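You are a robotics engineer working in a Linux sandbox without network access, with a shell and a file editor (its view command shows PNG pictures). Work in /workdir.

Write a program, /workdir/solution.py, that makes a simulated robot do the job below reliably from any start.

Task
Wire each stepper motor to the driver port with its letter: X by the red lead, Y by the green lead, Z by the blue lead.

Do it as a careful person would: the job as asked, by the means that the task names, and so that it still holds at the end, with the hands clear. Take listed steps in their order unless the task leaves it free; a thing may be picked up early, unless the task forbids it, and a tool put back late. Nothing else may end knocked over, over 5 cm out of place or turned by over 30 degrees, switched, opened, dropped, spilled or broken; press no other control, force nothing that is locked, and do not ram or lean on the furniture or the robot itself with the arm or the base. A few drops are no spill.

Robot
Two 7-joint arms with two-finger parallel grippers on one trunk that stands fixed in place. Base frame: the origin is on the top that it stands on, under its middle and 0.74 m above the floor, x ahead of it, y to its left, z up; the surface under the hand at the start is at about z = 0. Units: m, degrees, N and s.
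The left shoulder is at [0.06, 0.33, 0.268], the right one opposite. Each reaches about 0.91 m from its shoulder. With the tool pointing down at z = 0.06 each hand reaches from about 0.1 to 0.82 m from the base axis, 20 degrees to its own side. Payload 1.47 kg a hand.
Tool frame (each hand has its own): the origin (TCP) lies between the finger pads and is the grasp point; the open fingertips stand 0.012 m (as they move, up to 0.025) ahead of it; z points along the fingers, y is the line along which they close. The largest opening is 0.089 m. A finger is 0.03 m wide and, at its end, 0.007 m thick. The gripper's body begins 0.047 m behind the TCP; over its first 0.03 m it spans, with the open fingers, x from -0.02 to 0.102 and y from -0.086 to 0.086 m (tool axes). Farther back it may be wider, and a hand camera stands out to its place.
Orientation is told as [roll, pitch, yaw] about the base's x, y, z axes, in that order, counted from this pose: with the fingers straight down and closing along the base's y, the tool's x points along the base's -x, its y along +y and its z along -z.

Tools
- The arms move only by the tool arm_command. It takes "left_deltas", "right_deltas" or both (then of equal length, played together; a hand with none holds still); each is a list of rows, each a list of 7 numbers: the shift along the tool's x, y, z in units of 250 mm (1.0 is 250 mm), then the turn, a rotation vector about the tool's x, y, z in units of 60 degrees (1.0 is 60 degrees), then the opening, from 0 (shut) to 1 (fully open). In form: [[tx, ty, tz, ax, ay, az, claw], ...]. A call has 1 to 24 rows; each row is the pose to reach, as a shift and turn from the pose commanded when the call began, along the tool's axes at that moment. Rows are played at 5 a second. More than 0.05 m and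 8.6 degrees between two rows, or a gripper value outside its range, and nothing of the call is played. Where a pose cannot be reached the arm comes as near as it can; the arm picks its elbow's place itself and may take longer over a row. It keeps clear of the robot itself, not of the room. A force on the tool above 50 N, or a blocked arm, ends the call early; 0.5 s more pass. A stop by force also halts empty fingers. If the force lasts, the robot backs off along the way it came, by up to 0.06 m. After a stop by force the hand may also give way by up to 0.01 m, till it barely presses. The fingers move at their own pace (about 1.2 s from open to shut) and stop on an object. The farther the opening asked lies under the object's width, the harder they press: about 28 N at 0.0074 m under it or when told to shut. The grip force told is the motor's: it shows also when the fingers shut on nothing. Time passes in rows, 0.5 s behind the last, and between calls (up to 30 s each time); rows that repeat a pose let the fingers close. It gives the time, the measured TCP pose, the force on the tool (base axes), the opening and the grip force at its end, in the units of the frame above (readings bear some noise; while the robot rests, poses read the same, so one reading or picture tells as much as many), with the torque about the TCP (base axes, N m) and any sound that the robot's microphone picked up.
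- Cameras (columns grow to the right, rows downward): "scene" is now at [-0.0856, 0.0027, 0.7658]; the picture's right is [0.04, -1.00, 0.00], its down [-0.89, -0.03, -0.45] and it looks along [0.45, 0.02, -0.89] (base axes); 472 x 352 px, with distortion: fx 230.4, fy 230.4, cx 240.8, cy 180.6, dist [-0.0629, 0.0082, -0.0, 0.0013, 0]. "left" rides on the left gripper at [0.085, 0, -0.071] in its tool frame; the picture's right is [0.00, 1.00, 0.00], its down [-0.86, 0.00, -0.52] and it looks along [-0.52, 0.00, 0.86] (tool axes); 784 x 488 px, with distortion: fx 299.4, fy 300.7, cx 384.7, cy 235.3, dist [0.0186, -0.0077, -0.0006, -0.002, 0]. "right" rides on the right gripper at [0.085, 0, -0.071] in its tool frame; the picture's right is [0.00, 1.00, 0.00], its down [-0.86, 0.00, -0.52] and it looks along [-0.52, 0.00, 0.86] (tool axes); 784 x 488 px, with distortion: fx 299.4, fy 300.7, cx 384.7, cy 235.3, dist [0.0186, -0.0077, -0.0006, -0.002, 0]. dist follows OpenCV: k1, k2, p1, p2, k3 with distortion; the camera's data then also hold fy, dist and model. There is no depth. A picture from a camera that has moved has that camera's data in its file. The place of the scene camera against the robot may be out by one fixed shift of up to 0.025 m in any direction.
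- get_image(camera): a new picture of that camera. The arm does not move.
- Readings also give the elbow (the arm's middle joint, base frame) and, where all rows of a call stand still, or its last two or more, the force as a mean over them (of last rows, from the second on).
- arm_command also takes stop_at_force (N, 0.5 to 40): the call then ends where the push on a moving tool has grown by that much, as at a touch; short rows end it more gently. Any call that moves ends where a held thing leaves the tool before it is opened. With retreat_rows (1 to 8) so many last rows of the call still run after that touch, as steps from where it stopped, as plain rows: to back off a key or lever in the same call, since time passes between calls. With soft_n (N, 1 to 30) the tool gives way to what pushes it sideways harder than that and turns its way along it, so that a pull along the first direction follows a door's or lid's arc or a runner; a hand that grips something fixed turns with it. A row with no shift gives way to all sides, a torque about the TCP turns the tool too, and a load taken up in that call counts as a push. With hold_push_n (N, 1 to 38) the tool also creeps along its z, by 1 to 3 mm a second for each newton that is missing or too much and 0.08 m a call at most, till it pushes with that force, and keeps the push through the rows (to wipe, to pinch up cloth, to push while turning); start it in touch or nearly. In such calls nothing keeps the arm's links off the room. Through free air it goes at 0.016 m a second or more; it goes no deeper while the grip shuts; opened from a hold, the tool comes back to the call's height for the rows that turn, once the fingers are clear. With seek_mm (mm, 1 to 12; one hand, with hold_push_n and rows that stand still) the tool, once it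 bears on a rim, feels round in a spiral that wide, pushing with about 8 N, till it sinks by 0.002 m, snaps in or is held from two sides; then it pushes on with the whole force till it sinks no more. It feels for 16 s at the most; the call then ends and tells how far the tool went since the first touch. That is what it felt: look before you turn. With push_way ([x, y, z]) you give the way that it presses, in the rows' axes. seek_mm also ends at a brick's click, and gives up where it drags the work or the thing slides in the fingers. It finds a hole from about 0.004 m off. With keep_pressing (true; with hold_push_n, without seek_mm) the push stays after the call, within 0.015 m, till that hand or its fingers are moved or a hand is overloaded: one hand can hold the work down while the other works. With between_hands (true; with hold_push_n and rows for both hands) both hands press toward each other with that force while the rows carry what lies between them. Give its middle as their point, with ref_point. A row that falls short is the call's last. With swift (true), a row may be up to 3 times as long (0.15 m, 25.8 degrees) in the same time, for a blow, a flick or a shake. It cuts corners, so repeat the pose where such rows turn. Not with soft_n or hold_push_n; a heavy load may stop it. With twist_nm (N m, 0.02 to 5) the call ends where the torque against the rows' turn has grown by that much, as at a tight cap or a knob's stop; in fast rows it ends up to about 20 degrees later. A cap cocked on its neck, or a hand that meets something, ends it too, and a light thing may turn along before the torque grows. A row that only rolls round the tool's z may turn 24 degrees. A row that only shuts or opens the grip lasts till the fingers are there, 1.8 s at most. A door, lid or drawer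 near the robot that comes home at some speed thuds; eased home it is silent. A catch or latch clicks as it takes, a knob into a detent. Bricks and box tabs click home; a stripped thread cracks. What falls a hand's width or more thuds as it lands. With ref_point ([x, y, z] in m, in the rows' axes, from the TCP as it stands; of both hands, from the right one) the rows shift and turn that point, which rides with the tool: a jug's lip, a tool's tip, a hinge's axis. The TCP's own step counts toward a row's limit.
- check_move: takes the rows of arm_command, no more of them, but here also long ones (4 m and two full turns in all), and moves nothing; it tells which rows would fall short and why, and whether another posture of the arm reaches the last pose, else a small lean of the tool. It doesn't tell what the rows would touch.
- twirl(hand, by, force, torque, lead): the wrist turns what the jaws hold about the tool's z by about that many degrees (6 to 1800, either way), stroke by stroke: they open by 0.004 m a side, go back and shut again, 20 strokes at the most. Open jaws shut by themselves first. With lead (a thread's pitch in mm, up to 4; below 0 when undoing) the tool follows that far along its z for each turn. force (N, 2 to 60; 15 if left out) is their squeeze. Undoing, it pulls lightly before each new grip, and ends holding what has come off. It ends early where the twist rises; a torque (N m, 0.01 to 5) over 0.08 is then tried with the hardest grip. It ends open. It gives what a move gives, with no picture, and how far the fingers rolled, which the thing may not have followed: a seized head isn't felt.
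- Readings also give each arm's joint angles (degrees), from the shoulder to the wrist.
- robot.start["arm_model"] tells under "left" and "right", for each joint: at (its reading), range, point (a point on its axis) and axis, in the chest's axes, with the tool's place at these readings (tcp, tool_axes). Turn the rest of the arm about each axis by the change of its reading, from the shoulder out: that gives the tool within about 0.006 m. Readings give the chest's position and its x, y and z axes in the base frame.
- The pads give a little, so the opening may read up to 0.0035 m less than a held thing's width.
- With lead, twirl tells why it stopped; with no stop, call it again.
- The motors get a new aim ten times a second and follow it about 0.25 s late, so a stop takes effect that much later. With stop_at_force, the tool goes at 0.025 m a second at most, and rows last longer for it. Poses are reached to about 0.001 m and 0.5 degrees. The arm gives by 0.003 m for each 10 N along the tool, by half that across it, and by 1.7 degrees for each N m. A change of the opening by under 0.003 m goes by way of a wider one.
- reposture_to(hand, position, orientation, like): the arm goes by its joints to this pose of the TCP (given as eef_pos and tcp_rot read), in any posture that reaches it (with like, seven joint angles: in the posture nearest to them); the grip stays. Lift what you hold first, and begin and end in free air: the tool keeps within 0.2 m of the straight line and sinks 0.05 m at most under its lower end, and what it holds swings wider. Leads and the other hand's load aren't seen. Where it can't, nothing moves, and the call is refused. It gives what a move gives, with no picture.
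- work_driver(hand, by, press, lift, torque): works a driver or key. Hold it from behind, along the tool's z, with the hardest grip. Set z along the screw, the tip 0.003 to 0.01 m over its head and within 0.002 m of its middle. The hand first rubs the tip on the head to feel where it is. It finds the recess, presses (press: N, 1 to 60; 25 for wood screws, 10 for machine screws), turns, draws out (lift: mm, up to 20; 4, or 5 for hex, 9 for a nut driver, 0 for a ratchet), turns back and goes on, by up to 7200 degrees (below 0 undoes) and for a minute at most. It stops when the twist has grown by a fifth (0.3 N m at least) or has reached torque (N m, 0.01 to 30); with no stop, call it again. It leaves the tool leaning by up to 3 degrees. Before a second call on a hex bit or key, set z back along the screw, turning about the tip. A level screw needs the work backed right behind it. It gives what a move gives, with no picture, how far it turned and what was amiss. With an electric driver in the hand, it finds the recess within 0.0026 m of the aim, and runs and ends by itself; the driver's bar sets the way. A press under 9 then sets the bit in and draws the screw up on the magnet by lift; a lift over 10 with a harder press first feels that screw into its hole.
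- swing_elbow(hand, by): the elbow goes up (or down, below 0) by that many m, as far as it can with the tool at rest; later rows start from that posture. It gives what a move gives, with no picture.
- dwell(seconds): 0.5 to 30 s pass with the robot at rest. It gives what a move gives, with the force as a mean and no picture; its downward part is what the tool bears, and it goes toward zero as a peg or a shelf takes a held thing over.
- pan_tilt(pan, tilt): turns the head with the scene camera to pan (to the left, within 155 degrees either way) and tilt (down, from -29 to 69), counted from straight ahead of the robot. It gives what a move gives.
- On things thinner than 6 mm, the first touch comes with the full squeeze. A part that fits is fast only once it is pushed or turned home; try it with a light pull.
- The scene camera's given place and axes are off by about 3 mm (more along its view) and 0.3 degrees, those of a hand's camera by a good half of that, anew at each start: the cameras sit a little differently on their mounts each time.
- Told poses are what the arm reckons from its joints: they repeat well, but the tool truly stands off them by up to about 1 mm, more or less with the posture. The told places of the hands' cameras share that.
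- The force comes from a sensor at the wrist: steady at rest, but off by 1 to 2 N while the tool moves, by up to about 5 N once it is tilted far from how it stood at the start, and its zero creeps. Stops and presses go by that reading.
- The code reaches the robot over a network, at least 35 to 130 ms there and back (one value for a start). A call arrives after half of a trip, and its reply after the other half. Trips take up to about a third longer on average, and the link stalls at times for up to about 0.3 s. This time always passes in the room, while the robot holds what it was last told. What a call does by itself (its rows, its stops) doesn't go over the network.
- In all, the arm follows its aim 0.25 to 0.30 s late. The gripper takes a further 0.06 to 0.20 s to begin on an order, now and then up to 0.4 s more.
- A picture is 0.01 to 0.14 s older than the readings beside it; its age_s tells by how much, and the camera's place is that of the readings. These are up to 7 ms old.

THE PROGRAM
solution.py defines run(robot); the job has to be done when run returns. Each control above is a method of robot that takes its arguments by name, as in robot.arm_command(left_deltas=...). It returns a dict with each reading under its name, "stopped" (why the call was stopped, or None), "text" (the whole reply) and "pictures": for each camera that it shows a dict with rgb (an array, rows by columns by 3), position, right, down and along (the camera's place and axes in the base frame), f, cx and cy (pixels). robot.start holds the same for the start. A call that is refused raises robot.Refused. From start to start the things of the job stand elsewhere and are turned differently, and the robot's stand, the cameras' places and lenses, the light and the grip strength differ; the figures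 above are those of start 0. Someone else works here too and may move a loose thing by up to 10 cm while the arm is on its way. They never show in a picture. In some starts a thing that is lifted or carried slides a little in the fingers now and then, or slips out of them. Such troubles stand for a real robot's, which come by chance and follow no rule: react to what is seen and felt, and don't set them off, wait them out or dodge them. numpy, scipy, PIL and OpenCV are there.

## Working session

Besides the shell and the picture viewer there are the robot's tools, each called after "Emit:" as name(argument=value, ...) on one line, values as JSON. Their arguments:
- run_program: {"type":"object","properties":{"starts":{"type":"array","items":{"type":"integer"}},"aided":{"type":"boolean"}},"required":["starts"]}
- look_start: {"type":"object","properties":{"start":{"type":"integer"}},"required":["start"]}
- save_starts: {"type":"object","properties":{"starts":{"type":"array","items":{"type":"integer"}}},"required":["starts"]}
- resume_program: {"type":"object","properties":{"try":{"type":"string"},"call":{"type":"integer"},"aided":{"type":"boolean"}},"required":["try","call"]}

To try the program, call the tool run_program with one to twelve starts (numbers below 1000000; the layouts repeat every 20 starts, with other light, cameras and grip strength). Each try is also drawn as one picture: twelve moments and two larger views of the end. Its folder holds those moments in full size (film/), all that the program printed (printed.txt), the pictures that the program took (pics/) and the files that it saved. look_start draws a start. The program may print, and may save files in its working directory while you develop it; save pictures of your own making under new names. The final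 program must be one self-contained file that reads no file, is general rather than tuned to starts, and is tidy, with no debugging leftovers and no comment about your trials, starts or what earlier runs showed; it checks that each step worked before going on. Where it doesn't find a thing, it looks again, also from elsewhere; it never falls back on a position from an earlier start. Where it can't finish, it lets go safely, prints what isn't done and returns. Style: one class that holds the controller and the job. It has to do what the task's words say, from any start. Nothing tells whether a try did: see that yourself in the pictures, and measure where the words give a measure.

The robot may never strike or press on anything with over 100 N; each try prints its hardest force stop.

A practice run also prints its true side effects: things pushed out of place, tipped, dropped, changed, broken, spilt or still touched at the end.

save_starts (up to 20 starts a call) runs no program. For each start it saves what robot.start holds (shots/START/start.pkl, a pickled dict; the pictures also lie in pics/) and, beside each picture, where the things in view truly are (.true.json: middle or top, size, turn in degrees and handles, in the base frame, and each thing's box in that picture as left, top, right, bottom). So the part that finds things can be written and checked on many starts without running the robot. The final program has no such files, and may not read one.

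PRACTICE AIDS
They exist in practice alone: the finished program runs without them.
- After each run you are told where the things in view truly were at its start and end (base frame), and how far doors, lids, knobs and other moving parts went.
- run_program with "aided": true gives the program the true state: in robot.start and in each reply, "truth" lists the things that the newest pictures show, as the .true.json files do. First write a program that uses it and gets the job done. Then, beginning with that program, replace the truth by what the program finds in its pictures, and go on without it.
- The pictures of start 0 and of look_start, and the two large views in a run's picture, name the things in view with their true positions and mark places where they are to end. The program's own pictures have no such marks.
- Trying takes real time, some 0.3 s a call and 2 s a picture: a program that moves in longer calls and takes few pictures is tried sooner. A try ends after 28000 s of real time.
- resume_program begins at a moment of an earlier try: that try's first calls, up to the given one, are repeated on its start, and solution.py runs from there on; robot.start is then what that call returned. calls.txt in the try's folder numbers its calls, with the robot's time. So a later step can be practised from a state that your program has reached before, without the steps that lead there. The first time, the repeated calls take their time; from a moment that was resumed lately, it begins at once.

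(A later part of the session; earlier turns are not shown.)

```bash
cd /workdir; sed -n 330,641p dev/job.py
```

```text
        options = []
        for plug, hand, sign in itertools.product(plugs, HANDS, (1, -1)):
            grasp = desk_grasp(plug, sign * plug[1][:, 0])
            way = [shifted(grasp, 0.28 * UP), grasp, shifted(grasp, 0.32 * UP)]
            room = self.clearance(grasp)
            outlying = max(np.abs(grasp[0][1] + HAND_POINTS @ grasp[1][1]).max() - 0.3, 0)
            for onward in ways_up(hand, compose(inverse(grasp), plug)) + [[]] if room > 0.002 else ():
                if (spare := spare_along(self.arms[hand], way + onward)) > 0:
                    score = min(spare, 20) / (1 if onward else 6) + 4 * sign + 600 * min(room, 0.025) - 100 * outlying
                    options.append((score, hand, plug, way + onward))
        if not options:
            raise RuntimeError(f"no part of the {LEADS[self.letter]} lead lies free to be taken")
        _, hand, plug, way = max(options, key=lambda option: option[0])
        self.travel(other(hand), [station(other(hand), "aside")])
        self.openings[hand] = AJAR
        self.travel(hand, way)
        return hand, plug, way

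    def lay_anew(self, views):
        """Lifts a lead whose plugs cannot be taken by its cord and lays it out on the free desk."""
        spots = free_cord(views, LEADS[self.letter], LEADS.values(), *DESK)
        some = np.random.default_rng(self.setbacks).permutation(len(spots))[:8]
        hand, part, way = self.reach_for([(spots[k][0] + 0.0115 * spots[k][1], plug_axes(spots[k][1], UP)) for k in some])
        self.move({hand: shifted(way[1], 0.018 * UP)}, 0.02, touch=6)
        self.move({hand: shifted(way[1], -0.003 * UP)}, 0.003, touch=4)
        self.close_on(hand, part, 0.002)
        try:
            self.move({hand: way[2]}, 0.025)
        finally:
            self.put_down()
        raise RuntimeError(f"the {LEADS[self.letter]} lead had to be laid out anew")

    def pick(self, views):
        """Picks one plug of the loose lead off the desk and lifts it."""
        hand, plug, way = self.reach_for(find_plugs(views, LEADS[self.letter], *DESK)[:2])
        grasp = way[1]
        inward = np.sign(grasp[1][:, 1] @ ([0.45, 0.07, 0.0] - grasp[0]))
        views = self.look_round(hand, grasp, (0.12, 0.09 * inward, 0.03), (0.12, -0.04 * inward, 0.03), (0.05,))
        plug = self.nearest_plug(views, middle_of(plug), 0.025)
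        grasp = desk_grasp(plug, grasp[1][:, 0])
        self.move({hand: shifted(grasp, 0.018 * UP)}, 0.015)
        self.move({hand: grasp}, 0.004, touch=6)
        self.close_on(hand, plug)
        self.move({hand: way[2]}, 0.025)

    def hang(self, hand):
        """Lifts the held plug till the rest of the lead hangs free."""
        way = max(ways_up(hand, self.grips[hand], self.vary(130, 165, 100)), key=lambda way: self.spare(hand, way))
        if self.pose(hand)[0][2] < 0.24:
            self.move({hand: shifted(self.pose(hand), 0.12 * UP)}, 0.025)
        if self.pose(hand)[0][2] < 0.44:
            self.travel(other(hand), [station(other(hand), "aside")])
            self.travel(hand, way)
        self.move({hand: way[1]}, 0.025)

    def present(self, hand, plug):
        """Turns and shifts the holding hand till the hanging plug shows this hand a broad face."""
        holder, options = other(hand), []
        spot = catch_spot(hand)
        spot[2] = np.clip(plug[0][2], spot[2] - 0.01, spot[2] + 0.02)
        for spin, sign in itertools.product(range(-100, 101, 10), (1, -1)):
            change = turn(np.radians(spin) * UP)
            motion = spot - change @ plug[0], change
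            hold, offered = compose(motion, self.pose(holder)), compose(motion, (plug[0], plug[1] * [1, sign, sign]))
            grasp, tipped = air_grasp(offered)
            stray = np.degrees(np.arccos(np.clip(grasp[1][:, 2] @ station(hand, "catch")[1][:, 2], -1, 1)))
            if stray < 50:
                way = [backed(grasp, *offset) for offset in AIR_VIEWS] + [grasp]
                spare = min(self.spare(holder, [hold]), self.spare(hand, way))
                steep = max(-grasp[1][2, 2] - 0.5, 0)
                if spare > 0:
                    options.append((3 * min(spare, 15) - stray - abs(spin) / 10 - 150 * steep - 50 * bool(tipped), hold, offered))
        if not options:
            raise RuntimeError("the plug hangs too far askew")
        _, hold, offered = max(options, key=lambda option: option[0])
        self.move({holder: hold}, 0.015)
        self.take(self.robot.dwell(seconds=2))
        return offered

    def catch(self, hand):
        """Lets the lead hang from the other hand and takes its lower plug, if possible ready to go in."""
        holder, watch = other(hand), station(hand, "watch")
        self.openings[hand] = AJAR
        self.hang(holder)
        self.travel(hand, [shifted(watch, [0.0, 0.1 * HANDS[hand], 0.05]), watch, station(hand, "catch"), station(hand, "pair")])
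        self.take(self.robot.dwell(seconds=3))
        views = self.look_round(hand, watch, (0.0, 0.06), (0.0, -0.06))
        plug = self.nearest_plug(views, catch_spot(hand), np.array([0.15, 0.15, 0.1]))
        self.move({hand: watch}, 0.025)
        offered = self.present(hand, plug)
        views = self.look_round(hand, air_grasp(offered)[0], *AIR_VIEWS)
        place, axes = self.nearest_plug(views, middle_of(offered), 0.03, 0.07 + 0.03 * self.streak)
        facing = max(np.vstack([axes.T[1:], -axes.T[1:]]), key=lambda face: face @ offered[1][:, 2])
        plug = place, plug_axes(axes[:, 0], facing)
        grasp, tipped = air_grasp(plug)
        self.move({hand: backed(grasp, 0.03)}, 0.02)
        self.move({hand: grasp}, 0.01)
        self.close_on(hand, plug)
        if not 0.014 < self.gap(hand) < 0.0165:
            self.open_and_back_off(hand, AJAR)
            raise RuntimeError("the hanging plug would not sit in the fingers")
        if -10 <= tipped <= 0:
            self.ready.add(hand)
        self.move({holder: shifted(hanging(holder, self.grips[holder], 130), -0.02 * UP),
                   hand: shifted(station(hand, "catch"), 0.02 * UP)}, 0.02)
        if len(self.ready) == 2:
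            self.move({holder: station(holder, "wide"), hand: station(hand, "pair")}, 0.025)
            self.move({holder: station(holder, "pair")}, 0.025)

    def let_hang(self, hand):
        """Draws the lead straight between the hands, then lets this hand's plug hang from the other one."""
        holder = other(hand)
        apart = {each: holding(each, self.grips[each], [0.4, 0.158 * side, 0.45], 90, 12) for each, side in HANDS.items()}
        self.move(apart, 0.025)
        self.command([{hand: apart[hand]}] * 24, hold_push_n=5, push_way=(HANDS[hand] * apart[hand][1][1]).tolist())
        self.move({hand: apart[hand]}, 0.025)
        # The hand tips back far enough to keep its camera behind the cord.
        rise = 55 + np.degrees(np.arcsin(self.grips[hand][1][2, 0]))
        below = holding(hand, self.grips[hand], catch_spot(hand) + [0.0, 0.05 * HANDS[hand], 0.065], 70, rise)
        self.move({hand: below, holder: hanging(holder, self.grips[holder], 80)}, 0.025)
        self.open_and_back_off(hand, 0.6)

    def put_down(self):
        """Lays the held lead on the desk before the driver and lets go."""
        x = self.rows["driver"].middle[0] + 0.09
        tethered = len(self.grips) + len(self.done(self.letter)) > 1
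        moves = [{hand: station(hand, "aside")} for hand in HANDS.keys() - self.grips]
        for y, z in ((0.12, 0.2), (0.12, 0.03)) if tethered else ((-0.08, 0.4), (0.2, 0.03)):
            moves.append({hand: holding(hand, grip, [x, y * HANDS[hand], z], 90, 25) for hand, grip in self.grips.items()})
        for targets in moves:
            with contextlib.suppress(RuntimeError, self.robot.Refused):
                self.move(targets)
        for hand in list(self.grips):
            self.let_go(hand, 0.5)

    # Plugging in

    def waiting(self, hand, y, yaw):
        return placed(self.rows["driver"].middle[0] + 0.055, y, 0.15, yaw * HANDS[hand], 50)

    def way_in(self, hand, kind, grip):
        """The tool's poses before the driver, above the port and with the plug home."""
        home = compose(self.seat(self.letter, kind), inverse(grip))
        anchor = self.seat(self.letter, "motor")[0][1]
        y = np.clip(home[0][1] + 0.02 * HANDS[hand], anchor - 0.16, anchor + 0.16)
        return [self.waiting(hand, y, 25), shifted(home, 0.055 * UP), home]

    def approach(self, hand, kind, grip):
        """Brings the hand before the driver with the other one beside it, and looks at the ports and the grips."""
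        before = self.way_in(hand, kind, grip)[0]
        self.move({hand: before, other(hand): self.waiting(other(hand), before[0][1] - 0.25 * HANDS[hand], 40)}, 0.025)
        views = {each: self.look(each) for each in HANDS}
        self.note_rows(views.values())
        for each in list(self.ready):
            self.check_grip(each, views[each])

    def check_grip(self, hand, view):
        """Corrects for a plug that has slid a little in the fingers; one that slid far must be taken anew."""
        place, axes = self.grips[hand]
        shift = held_plug_shift(view, LEADS[self.letter], *compose(self.pose(hand), (place, axes)))
        if shift is None or abs(shift) > 0.005:
            self.ready.remove(hand)
            raise RuntimeError("a plug sits badly in the fingers")
        self.grips[hand] = place - shift * axes[:, 2], axes

    def sight_label(self, view, kind):
        """Takes the port's place from its label at close range, unless a cord covers that."""
        row = self.rows[kind]
        label = find_label(view, BOXES[kind], row.labels[self.letter], row.yaw, 0.008)
        if label.score > 0.7 and max(label.letters, key=label.letters.get) == self.letter:
            row.labels[self.letter] = label.place
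        elif label.score > 0.85:
            raise RuntimeError(f"the {kind}'s {self.letter} label is not where it was")

    def press(self, hand, way, force, **options):
        self.command([{hand: pose} for pose in way], hold_push_n=force, push_way=(-UP @ self.pose(hand)[1]).tolist(), **options)

    def push_home(self, hand, home, aside):
        """Sets the plug down aside of the port, slides it there, and presses; True once it snaps."""
        if not self.move({hand: shifted(home, aside + 0.022 * UP)}, 0.005, touch=8):
            return False
        self.move({hand: shifted(home, aside + (0.005 if np.any(aside) else -0.002) * UP)}, 0.002, touch=5)
        if np.any(aside):
            self.press(hand, between(self.pose(hand), shifted(self.pose(hand), -aside), 0.0015), 3)
        for force, within, feel in ((16, 0.015, {}), (16, 0.015, {"seek_mm": 4}), (24, 0.008, {})):
            if self.state.get("heard") != "snap" and self.pose(hand)[0][2] < home[0][2] + within:
                self.press(hand, [self.pose(hand)] * 8, force, **feel)
        return self.state.get("heard") == "snap"

    def insert(self, hand, kind):
        """Seats the hand's plug in the port with its letter and lets go."""
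        self.approach(hand, kind, self.grips[hand])
        before, above, home = self.way_in(hand, kind, self.grips[hand])
        self.move({hand: above}, 0.02)
        view = self.look(hand)
        self.check_grip(hand, view)
        self.sight_label(view, kind)
        home = self.way_in(hand, kind, self.grips[hand])[-1]
        # Sliding in from the side shoves away a cord that lies over the port.
        aside = np.dot([(0, 0), (0.018, 0.01), (0.018, -0.01)][self.streak % 3], level(self.rows[kind].yaw))
        if not self.push_home(hand, home, aside):
            if self.streak % 3 == 2:
                self.ready.discard(hand)
            self.move({hand: shifted(self.pose(hand), 0.04 * UP)}, 0.004, touch=15)
            raise RuntimeError("the plug did not snap home")
        self.seated.append((self.letter, kind))
        self.open_and_back_off(hand, LOOSE)
        self.retreat(hand, shifted(before, 0.03 * UP))

    def retreat(self, hand, pose):
        """Leaves a seated plug; if its cord catches on the hand, the other hand lifts it off."""
        start = self.pose(hand)
        for _ in range(2):
            if self.move({hand: pose}, 0.025, touch=5):
                return
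            self.move({hand: start}, 0.025, touch=10)
            if other(hand) in self.grips:
                self.move({other(hand): placed(*start[0][:2] - [0.04, 0.1 * HANDS[hand]], 0.33, 0, 25)}, 0.025)
        raise RuntimeError("the hand is caught in the cord")

    def unplug(self, kind):
        """Takes the lead's seated plug out again, to get at its other one."""
        free = [hand for hand in HANDS if hand not in self.grips]
        hand = max(free, key=lambda hand: spare_along(self.arms[hand], self.way_in(hand, kind, GRIP)))
        for each in free:
            self.openings[each] = LOOSE
            self.travel(each, [station(each, "pair")])
        self.approach(hand, kind, GRIP)
        self.move({hand: backed(self.way_in(hand, kind, GRIP)[-1], 0.045)}, 0.02)
        self.sight_label(self.look(hand), kind)
        before, above, home = self.way_in(hand, kind, GRIP)
        self.move({hand: home}, 0.005, touch=6)
        self.close_on(hand, self.seat(self.letter, kind))
        self.seated.remove((self.letter, kind))
        self.ready.add(hand)
        self.move({hand: shifted(home, 0.02 * UP)}, 0.002, touch=25)
        self.move({hand: above}, 0.01)
        self.move({hand: before}, 0.02)

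    # The job

    def next_lead(self, letters, views):
        """The lead that lies over the driver, else the one with the shortest span; another one if that keeps resisting."""
        row = self.rows["driver"]
        ahead, left = level(row.yaw)
        top = row.middle + lattice((-0.05, -0.08, 0.003), (0.005, 0.08, 0.02), 0.004) @ np.array([ahead, left, UP])

        def urgency(letter):
            seen = np.min([sample(colour_mask(view, LEADS[letter]), project(view, top)) for view in views], axis=0)
            span = np.linalg.norm(self.seat(letter, "motor")[0] - self.seat(letter, "driver")[0])
            return float(np.sum(seen > 0.5) > 8) - span

        return sorted(letters, key=urgency, reverse=True)[self.streak // 9 % len(letters)]

    def motor_hand(self):
        """The hand on the motor's side; in doubt the one that leaves the slack on the far side of the ports yet to fill."""
        motor, driver = (self.seat(self.letter, kind)[0][1] for kind in ("motor", "driver"))
        later = [self.seat(letter, "driver")[0][1] - driver for letter in LEADS if not self.done(letter)]
        return "left" if motor - driver + 1.5 * np.mean(later) > 0 else "right"

    def step(self):
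        """Does the next thing that the state of the work calls for; False once nothing is left."""
        done = self.done(self.letter)
        if len(done) == 1 and self.ready:
            self.insert(*self.ready, *(set(BOXES) - set(done)))
        elif len(done) == 1:
            self.unplug(*done)
        elif len(self.ready) == 2:
            self.insert(self.motor_hand(), "motor")
        elif len(self.grips) == 2:
            self.let_hang(next(hand for hand in self.grips if hand not in self.ready))
        elif self.grips:
            self.catch(other(*self.grips))
        else:
            views = self.survey()
            letters = [letter for letter in LEADS if len(self.done(letter)) < len(BOXES)]
            if not letters:
                return False
            self.letter = self.next_lead(letters, views)
            if not self.done(self.letter):
                (self.lay_anew if self.streak % 3 == 2 else self.pick)(views)
        return True

    def tidy(self):
        """After a setback: frees the hands, and lays down a lead that keeps resisting."""
        for hand in HANDS:
            if hand not in self.grips and not self.openings[hand]:
                self.let_go(hand, AJAR)
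        if self.grips and (self.streak % 4 == 0 or self.setbacks >= PATIENCE):
            self.put_down()
        for hand in HANDS:
            self.withdraw(hand)

    def run(self):
        while self.setbacks < PATIENCE:
            try:
                if not self.step():
                    print("All three motors are wired.")
                    return
                self.streak = 0
            except (RuntimeError, self.robot.Refused) as setback:
                print(f"Setback: {setback}.")
                self.setbacks += 1
                self.streak += 1
                self.tidy()
        for letter, kind in itertools.product(LEADS, BOXES):
            if kind not in self.done(letter):
                print(f"Not done: the {LEADS[letter]} lead is not in the {kind}'s {letter} port.")


def run(robot):
    Wiring(robot).run()
```

```bash
cd /workdir; cat dev/debug.py; cat dev/resume.py; cat dev/ed.py; cat dev/lg.sh; cat dev/lib.py; cat dev/pk.py; ls; ls runs 2>/dev/null | tail -30
```

```text
DEV_PATIENCE, DEV_SEATS = 10, 9
import pickle, traceback, sys, time
np.set_printoptions(precision=1, suppress=True, linewidth=250)


class Spy:
    def __init__(self, robot):
        self._r = robot; self.start = robot.start; self.Refused = robot.Refused
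        self.f = open("log.txt", "w"); self.n = 0; self.calls = 0; self.job = None; self.steps = {}; self.t0 = time.process_time()

    def log(self, *a):
        print(*a, file=self.f, flush=True)

    def where(self):
        names = [f.name for f in traceback.extract_stack() if hasattr(Wiring, f.name) and f.name not in ("run", "command", "move", "look", "__init__", "wire", "step", "take", "look_round")]
        return ">".join(names)

    def __getattr__(self, name):
        def call(**k):
            self.calls += 1
            try:
                r = getattr(self._r, name)(**k)
            except Exception as e:
                self.log(self.calls, self.where(), name, "REFUSED", e); raise
            head = f"{self.calls} {self.where()}"
            if name == "check_move":
                if "every row" not in r["text"]:
                    self.log(head, "CHECK", r["text"][:260])
            elif name == "get_image":
                self.n += 1; j = self.job
                keep = dict(r, state={a: b for a, b in j.state.items() if a not in ("pictures", "arm_model")}, shift=j.camera_shifts, grips=dict(j.grips), rows={a: vars(b) for a, b in j.rows.items()})
                pickle.dump(keep, open(f"{self.n:03d}_{self.where().split('>')[0]}_{k['camera'][0]}.pkl", "wb"))
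                self.log(head, "PIC", self.n, k["camera"])
                if "catch" in self.where() and r.get("truth"):
                    self.log("     true", [(t["centre"], t["yaw"], t["tilt"]) for t in r["truth"] if t["name"] == LEADS[j.letter] + " plug" and t["centre"][2] < 0.3])
                for h in j.grips:
                    p, R = compose(j.pose(h), j.grips[h]); c = p - 0.0047 * R[:, 0]
                    T = [t for t in r.get("truth") or [] if t["name"].endswith("plug") and np.linalg.norm(t["centre"] - c) < 0.03]
                    for t in T:
                        self.log("     held", h, "true-believed(tool mm)", (t["centre"] - c) @ j.pose(h)[1] * 1000, "tilt", t["tilt"], "believed", round(np.degrees(np.arccos(abs(R[2, 0]))), 1))
            else:
                hands = [h for h in HANDS if h + "_deltas" in k or k.get("hand") == h]
                out = [f"{h[0]} {np.array(r[h + '_eef_pos']) * 1000} {np.int32(np.round(r[h + '_tcp_rot']))} F{np.array(r[h + '_ft_force'])} g{r[h + '_finger_gap'] * 1000:.1f} j{np.int32(r[h + '_joint angles'])} s{elbow_swivel(self.job.arms[h], arm_frames(self.job.arms[h], np.array(r[h + '_joint angles']))[2])[0]:.0f}" for h in hands]
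                opts = {a: b for a, b in k.items() if a in ("stop_at_force", "hold_push_n", "seek_mm", "soft_n")}
                self.log(head, "" if name == "arm_command" else name, " | ".join(out), opts or "", (r.get("stopped") or "")[:90], ("HEARD " + str(r["heard"])) if r.get("heard") else "", f"t{r['t']}")
            return r
        return call


def watch(name, show):
    inner = globals()[name]

    def outer(*a, **k):
        r = inner(*a, **k)
        if sys._getframe(1).f_code.co_name not in ("find_plugs", "find_row"):
            SPY.log("    ", name, show(r, *a))
        return r
    globals()[name] = outer


def plug_text(p):
    return f"{p.place * 1000} a{p.axes[:, 0] * 100} w{p.axes[:, 1] * 100} m{p.misfit:.3f}"


FITS = []
_fit_plug = fit_plug


def fit_plug(*a):
    FITS.append(_fit_plug(*a)); return FITS[-1]


def found_text(r, *a):
    t = " | ".join(plug_text(next(f for f in FITS if f.place is p[0])) for p in r) or f"none; best {min([f.misfit for f in FITS], default=9):.3f}"
    FITS.clear(); return t


watch("find_plugs", found_text)
watch("held_plug_shift", lambda r, *a: r and round(r * 1000, 1))
watch("find_row", lambda r, *a: r and f"{''.join(r.labels)} {r.middle * 1000} yaw {r.yaw:.1f} s{r.score:.2f}")
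watch("find_label", lambda r, v, b, p, *a: f"{(r.place - p) * 1000} s{r.score:.2f} " + " ".join(f"{c}{s:.2f}" for c, s in r.letters.items()))


def print(*a, file=None, _print=print, **k):
    if file is None and "SPY" in globals():
        SPY.log("!!!!", *a)
    _print(*a, file=file, **k)


_stands = Wiring.stands_in


def stands(self, views, letter, kind):
    body = self.seat(letter, kind)[0] + np.linspace(0.006, 0.028, 8)[:, None] * UP
    SPY.log("     stands", letter, kind, [round(float(sample(colour_mask(v, LEADS[letter]), project(v, body)).mean()), 2) for v in views])
    return _stands(self, views, letter, kind)


Wiring.stands_in = stands


def PATIENCE_DEV():
    globals()["PATIENCE"] = DEV_PATIENCE
    step = Wiring.step

    def limited(self):
        keep = {k: v for k, v in vars(self).items() if k != "robot"}
        keep["state"] = {a: b for a, b in self.state.items() if a not in ("pictures", "arm_model")}
        SPY.steps[SPY.calls] = pickle.dumps(keep); pickle.dump(SPY.steps, open("steps.dat", "wb"))
        SPY.log("STEP", SPY.calls, self.letter, "grips", *self.grips, "ready", *self.ready, "seated", *self.seated)
        if len(self.seated) >= DEV_SEATS:
            self.survey(); return False
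        return step(self)
    Wiring.step = limited


def run(robot):
    global SPY
    SPY = Spy(robot)
    if "RESUME" in globals():
        SPY.job = job = Wiring.__new__(Wiring)
        vars(job).update(pickle.loads(RESUME[1]), robot=SPY); SPY.calls = RESUME[0]; job.setbacks = min(job.setbacks, RESUME[2])
    else:
        SPY.job = job = Wiring(SPY)
    try:
        PATIENCE_DEV()
        job.run()
    except Exception:
        SPY.log(traceback.format_exc()); print(traceback.format_exc()[-500:])
    SPY.log("cpu", time.process_time() - SPY.t0)
# python3 dev/resume.py RUN CALL [max setbacks]: builds solution.py to go on from that step
import pickle,sys,os
os.system('sh dev/build.sh')
s=pickle.load(open(f'runs/{sys.argv[1]}/steps.dat','rb')); n=int(sys.argv[2])
open('solution.py','a').write(f"\nRESUME = {n}, {s[n]!r}, {int(sys.argv[3]) if len(sys.argv)>3 else 99}\n")
class Ed:
    def __init__(self,p): self.p=p; self.s=open(p).read()
    def rep(self,a,b):
        assert self.s.count(a)==1,(self.s.count(a),a)
        self.s=self.s.replace(a,b)
    def cut(self,a,b,new):
        i=self.s.index(a); j=self.s.index(b,i) if b else len(self.s)
        self.s=self.s[:i]+new+self.s[j:]
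    def save(self): open(self.p,'w').write(self.s)
# compact log view: run [pattern]
sed -E 's/ +/ /g; s/\[ /[/g; s/ \]/]/g; s/the force on the tool changed.*( t[0-9.]+)$/FORCE\1/; s/it sank and bears.*(HEARD.*)$/sank \1/; s/.stop_at_force./saf/; s/.hold_push_n./push/' /workdir/runs/$1/log.txt | grep -E "${2:-.}" | cut -c1-${3:-210}
import pickle,glob,sys,time,json,re
exec(open('dev/vision.py').read()); exec(open('dev/arm.py').read()); exec(open('dev/job.py').read())
np.set_printoptions(precision=1,suppress=True,linewidth=200)
def load(run,n):
    r=pickle.load(open(glob.glob(f'runs/{run}/{n:03d}_*.pkl')[0],'rb'))
    h,p=list(r['pictures'].items())[0]; s=r['state']
    r['poses']={k:(np.array(s[k+'_eef_pos']),tool_axes(*s[k+'_tcp_rot'][::-1])) for k in HANDS}
    v=make_view(p,r['poses'][h][1]@r['shift'][h]); v.r=r; v.hand=h
    return v
def crop(v,place,axes=None,half=45,k=4,mask=None,parts=None):
    c=project(v,place-(0 if axes is None else 0.011*axes[:,0]))
    M=np.array([[k,0,k*(half-c[0])],[0,k,k*(half-c[1])]])
    src=v.rgb[:,:,::-1] if mask is None else np.dstack([colour_mask(v,mask)*255]*3)
    im=np.ascontiguousarray(np.uint8(np.clip(cv2.warpAffine(np.ascontiguousarray(src),M,(2*half*k,)*2,flags=cv2.INTER_CUBIC),0,255)))
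    if axes is not None:
        for part in parts or (BODY,TIP,RELIEF):
            q=(project(v,place+part@axes.T)-c+half)*k
            cv2.polylines(im,[np.int32(cv2.convexHull(q.astype(np.float32))*8)],True,(0,255,255),1,cv2.LINE_AA,3)
    return im
def sheet(ims,cols,out='view/a.png'):
    ims=list(ims)
    while len(ims)%cols: ims.append(ims[0]*0)
    cv2.imwrite(out,np.vstack([np.hstack(ims[i:i+cols]) for i in range(0,len(ims),cols)]))
def tplugs(v,colour): return [t for t in v.r.get('truth') or [] if t['name']==colour+' plug']
import sys,cv2,numpy as np,pickle
out=sys.argv[1]; cols=int(sys.argv[2]); k=float(sys.argv[3]); ims=[]
for f in sys.argv[4:]:
    r=pickle.load(open(f,'rb')); p=list(r['pictures'].values())[0]
    im=np.ascontiguousarray(cv2.resize(p['rgb'],None,fx=k,fy=k,interpolation=cv2.INTER_AREA)[:,:,::-1])
    cv2.putText(im,f[5:-4],(5,15),0,0.5,(0,255,255),1); ims.append(im)
while len(ims)%cols: ims.append(ims[0]*0)
cv2.imwrite(out,np.vstack([np.hstack(ims[i:i+cols]) for i in range(0,len(ims),cols)]))
__pycache__
dev
pics
runs
shots
solution.py
start0
view
020_start110
020_start111
021_start100
021_start101
021_start102
021_start110
022_start100
022_start101
022_start102
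022_start103
022_start104
022_start105
022_start107
022_start110
023_start101
023_start105
023_start112
023_start113
023_start114
023_start115
024_start115
025_start106
025_start108
025_start109
025_start111
025_start116
025_start117
025_start118
025_start119
026_start119
```

```bash
cd /workdir; sh dev/lg.sh 026_start119 "STEP|!!!!|find_row|stands|PIC" 170 | head -120
```

```text
STEP 557 Y grips ready seated ('Z', 'motor') ('Z', 'driver') ('Y', 'motor') ('Y', 'driver')
566 survey PIC 1 right
567 survey PIC 2 left
 find_row YZX [204.5 92.7 38.5] yaw 0.0 s0.92
 find_row YZX [202.1 89.8 38.5] yaw -0.2 s0.93
 find_row XYZE [308.6 47.5 34.5] yaw -5.9 s0.92
 find_row XYZE [307. 45.7 34.5] yaw -6.0 s0.93
 stands Z motor [0.75, 1.0]
 stands Z driver [1.0, 1.0]
 stands Y motor [0.85, 0.62]
 stands Y driver [1.0, 1.0]
!!!! Setback: no part of the red lead lies free to be taken.
STEP 567 X grips ready seated ('Z', 'motor') ('Z', 'driver') ('Y', 'motor') ('Y', 'driver')
572 survey PIC 3 right
573 survey PIC 4 left
 find_row XYZ [316.6 106.6 38.5] yaw -5.9 s0.73
 find_row None
 find_row XYZE [308.7 47.6 34.5] yaw -5.9 s0.92
 find_row XYZE [306.5 45.2 34.5] yaw -6.1 s0.94
 stands Z motor [0.0, 0.0]
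 stands Z driver [1.0, 1.0]
 stands Y motor [0.0, 0.0]
 stands Y driver [1.0, 1.0]
!!!! Setback: a plug is no longer in its port.
STEP 573 X grips ready seated ('Z', 'driver') ('Y', 'motor') ('Y', 'driver')
578 survey PIC 5 right
579 survey PIC 6 left
 find_row YZX [204.6 92.5 38.5] yaw 0.1 s0.79
 find_row YZX [202.8 89.6 38.5] yaw -0.1 s0.84
 find_row XYZE [308.1 47.4 34.5] yaw -6.0 s0.91
 find_row XYZE [307.1 45.4 34.5] yaw -5.9 s0.92
 stands Z driver [1.0, 1.0]
 stands Y motor [0.97, 1.0]
 stands Y driver [1.0, 1.0]
STEP 579 Z grips ready seated ('Z', 'driver') ('Y', 'motor') ('Y', 'driver')
593 unplug>approach PIC 7 right
594 unplug>approach PIC 8 left
 find_row YZX [203.3 92.4 38.5] yaw -0.1 s0.95
 find_row YZX [202.3 86.7 38.5] yaw -0.2 s0.85
 find_row XYZE [307.5 47.8 34.5] yaw -5.9 s0.86
 find_row XYZE [307.8 43.5 34.5] yaw -6.0 s0.95
597 unplug PIC 9 right
STEP 607 Z grips right ready right seated ('Y', 'motor') ('Y', 'driver')
653 catch PIC 10 left
656 catch PIC 11 left
664 catch PIC 12 left
667 catch PIC 13 left
670 catch PIC 14 left
!!!! Setback: the blue plug is not where it was expected.
STEP 670 Z grips right ready right seated ('Y', 'motor') ('Y', 'driver')
683 catch PIC 15 left
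686 catch PIC 16 left
695 catch PIC 17 left
698 catch PIC 18 left
701 catch PIC 19 left
!!!! Setback: the blue plug is not where it was expected.
STEP 701 Z grips right ready right seated ('Y', 'motor') ('Y', 'driver')
717 catch PIC 20 left
720 catch PIC 21 left
734 catch PIC 22 left
737 catch PIC 23 left
740 catch PIC 24 left
!!!! Setback: the blue plug is not where it was expected.
STEP 740 Z grips right ready right seated ('Y', 'motor') ('Y', 'driver')
751 catch PIC 25 left
754 catch PIC 26 left
768 catch PIC 27 left
771 catch PIC 28 left
774 catch PIC 29 left
!!!! Setback: the blue plug is not where it was expected.
STEP 803 Z grips ready seated ('Y', 'motor') ('Y', 'driver')
819 survey PIC 30 right
820 survey PIC 31 left
 find_row YZX [235. 86.3 38.5] yaw -7.6 s0.92
 find_row YZX [233. 83.2 38.5] yaw -7.8 s0.92
 find_row XYZE [308.5 47.1 34.5] yaw -6.0 s0.92
 find_row XYZE [307. 45.2 34.5] yaw -6.2 s0.93
 stands Y motor [0.87, 1.0]
 stands Y driver [1.0, 1.0]
839 pick PIC 32 right
842 pick PIC 33 right
845 pick PIC 34 right
STEP 857 Z grips right ready seated ('Y', 'motor') ('Y', 'driver')
885 catch PIC 35 left
888 catch PIC 36 left
902 catch PIC 37 left
906 catch PIC 38 left
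909 catch PIC 39 left
STEP 922 Z grips right left ready left seated ('Y', 'motor') ('Y', 'driver')
STEP 950 Z grips left ready left seated ('Y', 'motor') ('Y', 'driver')
961 catch PIC 40 right
964 catch PIC 41 right
984 catch PIC 42 right
987 catch PIC 43 right
990 catch PIC 44 right
!!!! Setback: the hanging plug would not sit in the fingers.
!!!! Not done: the red lead is not in the motor's X port.
!!!! Not done: the red lead is not in the driver's X port.
!!!! Not done: the blue lead is not in the motor's Z port.
!!!! Not done: the blue lead is not in the driver's Z port.
```

```bash
cd /workdir; python3 dev/pk.py view/a.png 2 0.9 runs/026_start119/001_* runs/026_start119/002_* runs/026_start119/003_* runs/026_start119/004_* runs/026_start119/005_* runs/026_start119/006_*; sh dev/lg.sh 026_start119 "." 200 | sed -n 1,45p
```

```text
STEP 557 Y grips ready seated ('Z', 'motor') ('Z', 'driver') ('Y', 'motor') ('Y', 'driver')
559 survey>travel r [416.4 -151.8 230.7] [1 42 -24] F[1.2 1. -0.7] g26.0 j[-54 40 82 106 -4 91 -120] s43 t795.6
561 survey>travel r [471.6 -101.8 308.9] [0 33 -10] F[1.1 0.5 -0.8] g26.0 j[-25 43 75 74 -14 110 -121] s49 t798.0
563 survey>travel l [416.5 125.1 244.8] [-1 42 17] F[-0.4 -0.3 -0.1] g26.0 j[-44 39 77 99 -4 96 -122] s42 t799.5
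565 survey>travel l [469.8 199.5 309.9] [0 33 10] F[-0.4 -0.6 -0.5] g26.0 j[-41 38 77 81 -13 112 -132] s44 t801.2
566 survey PIC 1 right
567 survey PIC 2 left
 find_row YZX [204.5 92.7 38.5] yaw 0.0 s0.92
 find_row YZX [202.1 89.8 38.5] yaw -0.2 s0.93
 find_row XYZE [308.6 47.5 34.5] yaw -5.9 s0.92
 find_row XYZE [307. 45.7 34.5] yaw -6.0 s0.93
 stands Z motor [0.75, 1.0]
 stands Z driver [1.0, 1.0]
 stands Y motor [0.85, 0.62]
 stands Y driver [1.0, 1.0]
 find_plugs none; best 0.192
!!!! Setback: no part of the red lead lies free to be taken.
STEP 567 X grips ready seated ('Z', 'motor') ('Z', 'driver') ('Y', 'motor') ('Y', 'driver')
569 survey>travel r [489.3 -209.5 310.] [0 33 -10] F[1.1 0.6 -0.9] g26.0 j[-38 41 75 75 -16 115 -132] s47 {saf: 7} t811.8
571 survey>travel l [490.7 310. 310.] [0 33 10] F[-0.4 -0.4 -0.5] g26.0 j[-49 39 74 76 -19 118 -144] s45 {saf: 7} t817.1
572 survey PIC 3 right
573 survey PIC 4 left
 find_row XYZ [316.6 106.6 38.5] yaw -5.9 s0.73
 find_row None
 find_row XYZE [308.7 47.6 34.5] yaw -5.9 s0.92
 find_row XYZE [306.5 45.2 34.5] yaw -6.1 s0.94
 stands Z motor [0.0, 0.0]
 stands Z driver [1.0, 1.0]
 stands Y motor [0.0, 0.0]
 stands Y driver [1.0, 1.0]
!!!! Setback: a plug is no longer in its port.
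STEP 573 X grips ready seated ('Z', 'driver') ('Y', 'motor') ('Y', 'driver')
575 survey>travel r [418.9 -80. 350.9] [0 33 -10] F[1. 0.6 -1.] g26.0 j[-30 36 80 79 -7 110 -117] s45 {saf: 7} t824.7
577 survey>travel l [420.5 179.8 350.8] [0 33 10] F[-0.6 -0.3 -0.4] g26.0 j[-50 30 85 87 -5 112 -130] s38 {saf: 7} t831.6
578 survey PIC 5 right
579 survey PIC 6 left
 find_row YZX [204.6 92.5 38.5] yaw 0.1 s0.79
 find_row YZX [202.8 89.6 38.5] yaw -0.1 s0.84
 find_row XYZE [308.1 47.4 34.5] yaw -6.0 s0.91
 find_row XYZE [307.1 45.4 34.5] yaw -5.9 s0.92
 stands Z driver [1.0, 1.0]
 stands Y motor [0.97, 1.0]
 stands Y driver [1.0, 1.0]
STEP 579 Z grips ready seated ('Z', 'driver') ('Y', 'motor') ('Y', 'driver')
581 unplug>travel r [419.8 -90.1 300.2] [2 42 -26] F[1.2 0.7 -0.6] g26.0 j[-45 36 82 96 2 94 -112] s41 t834.0
```

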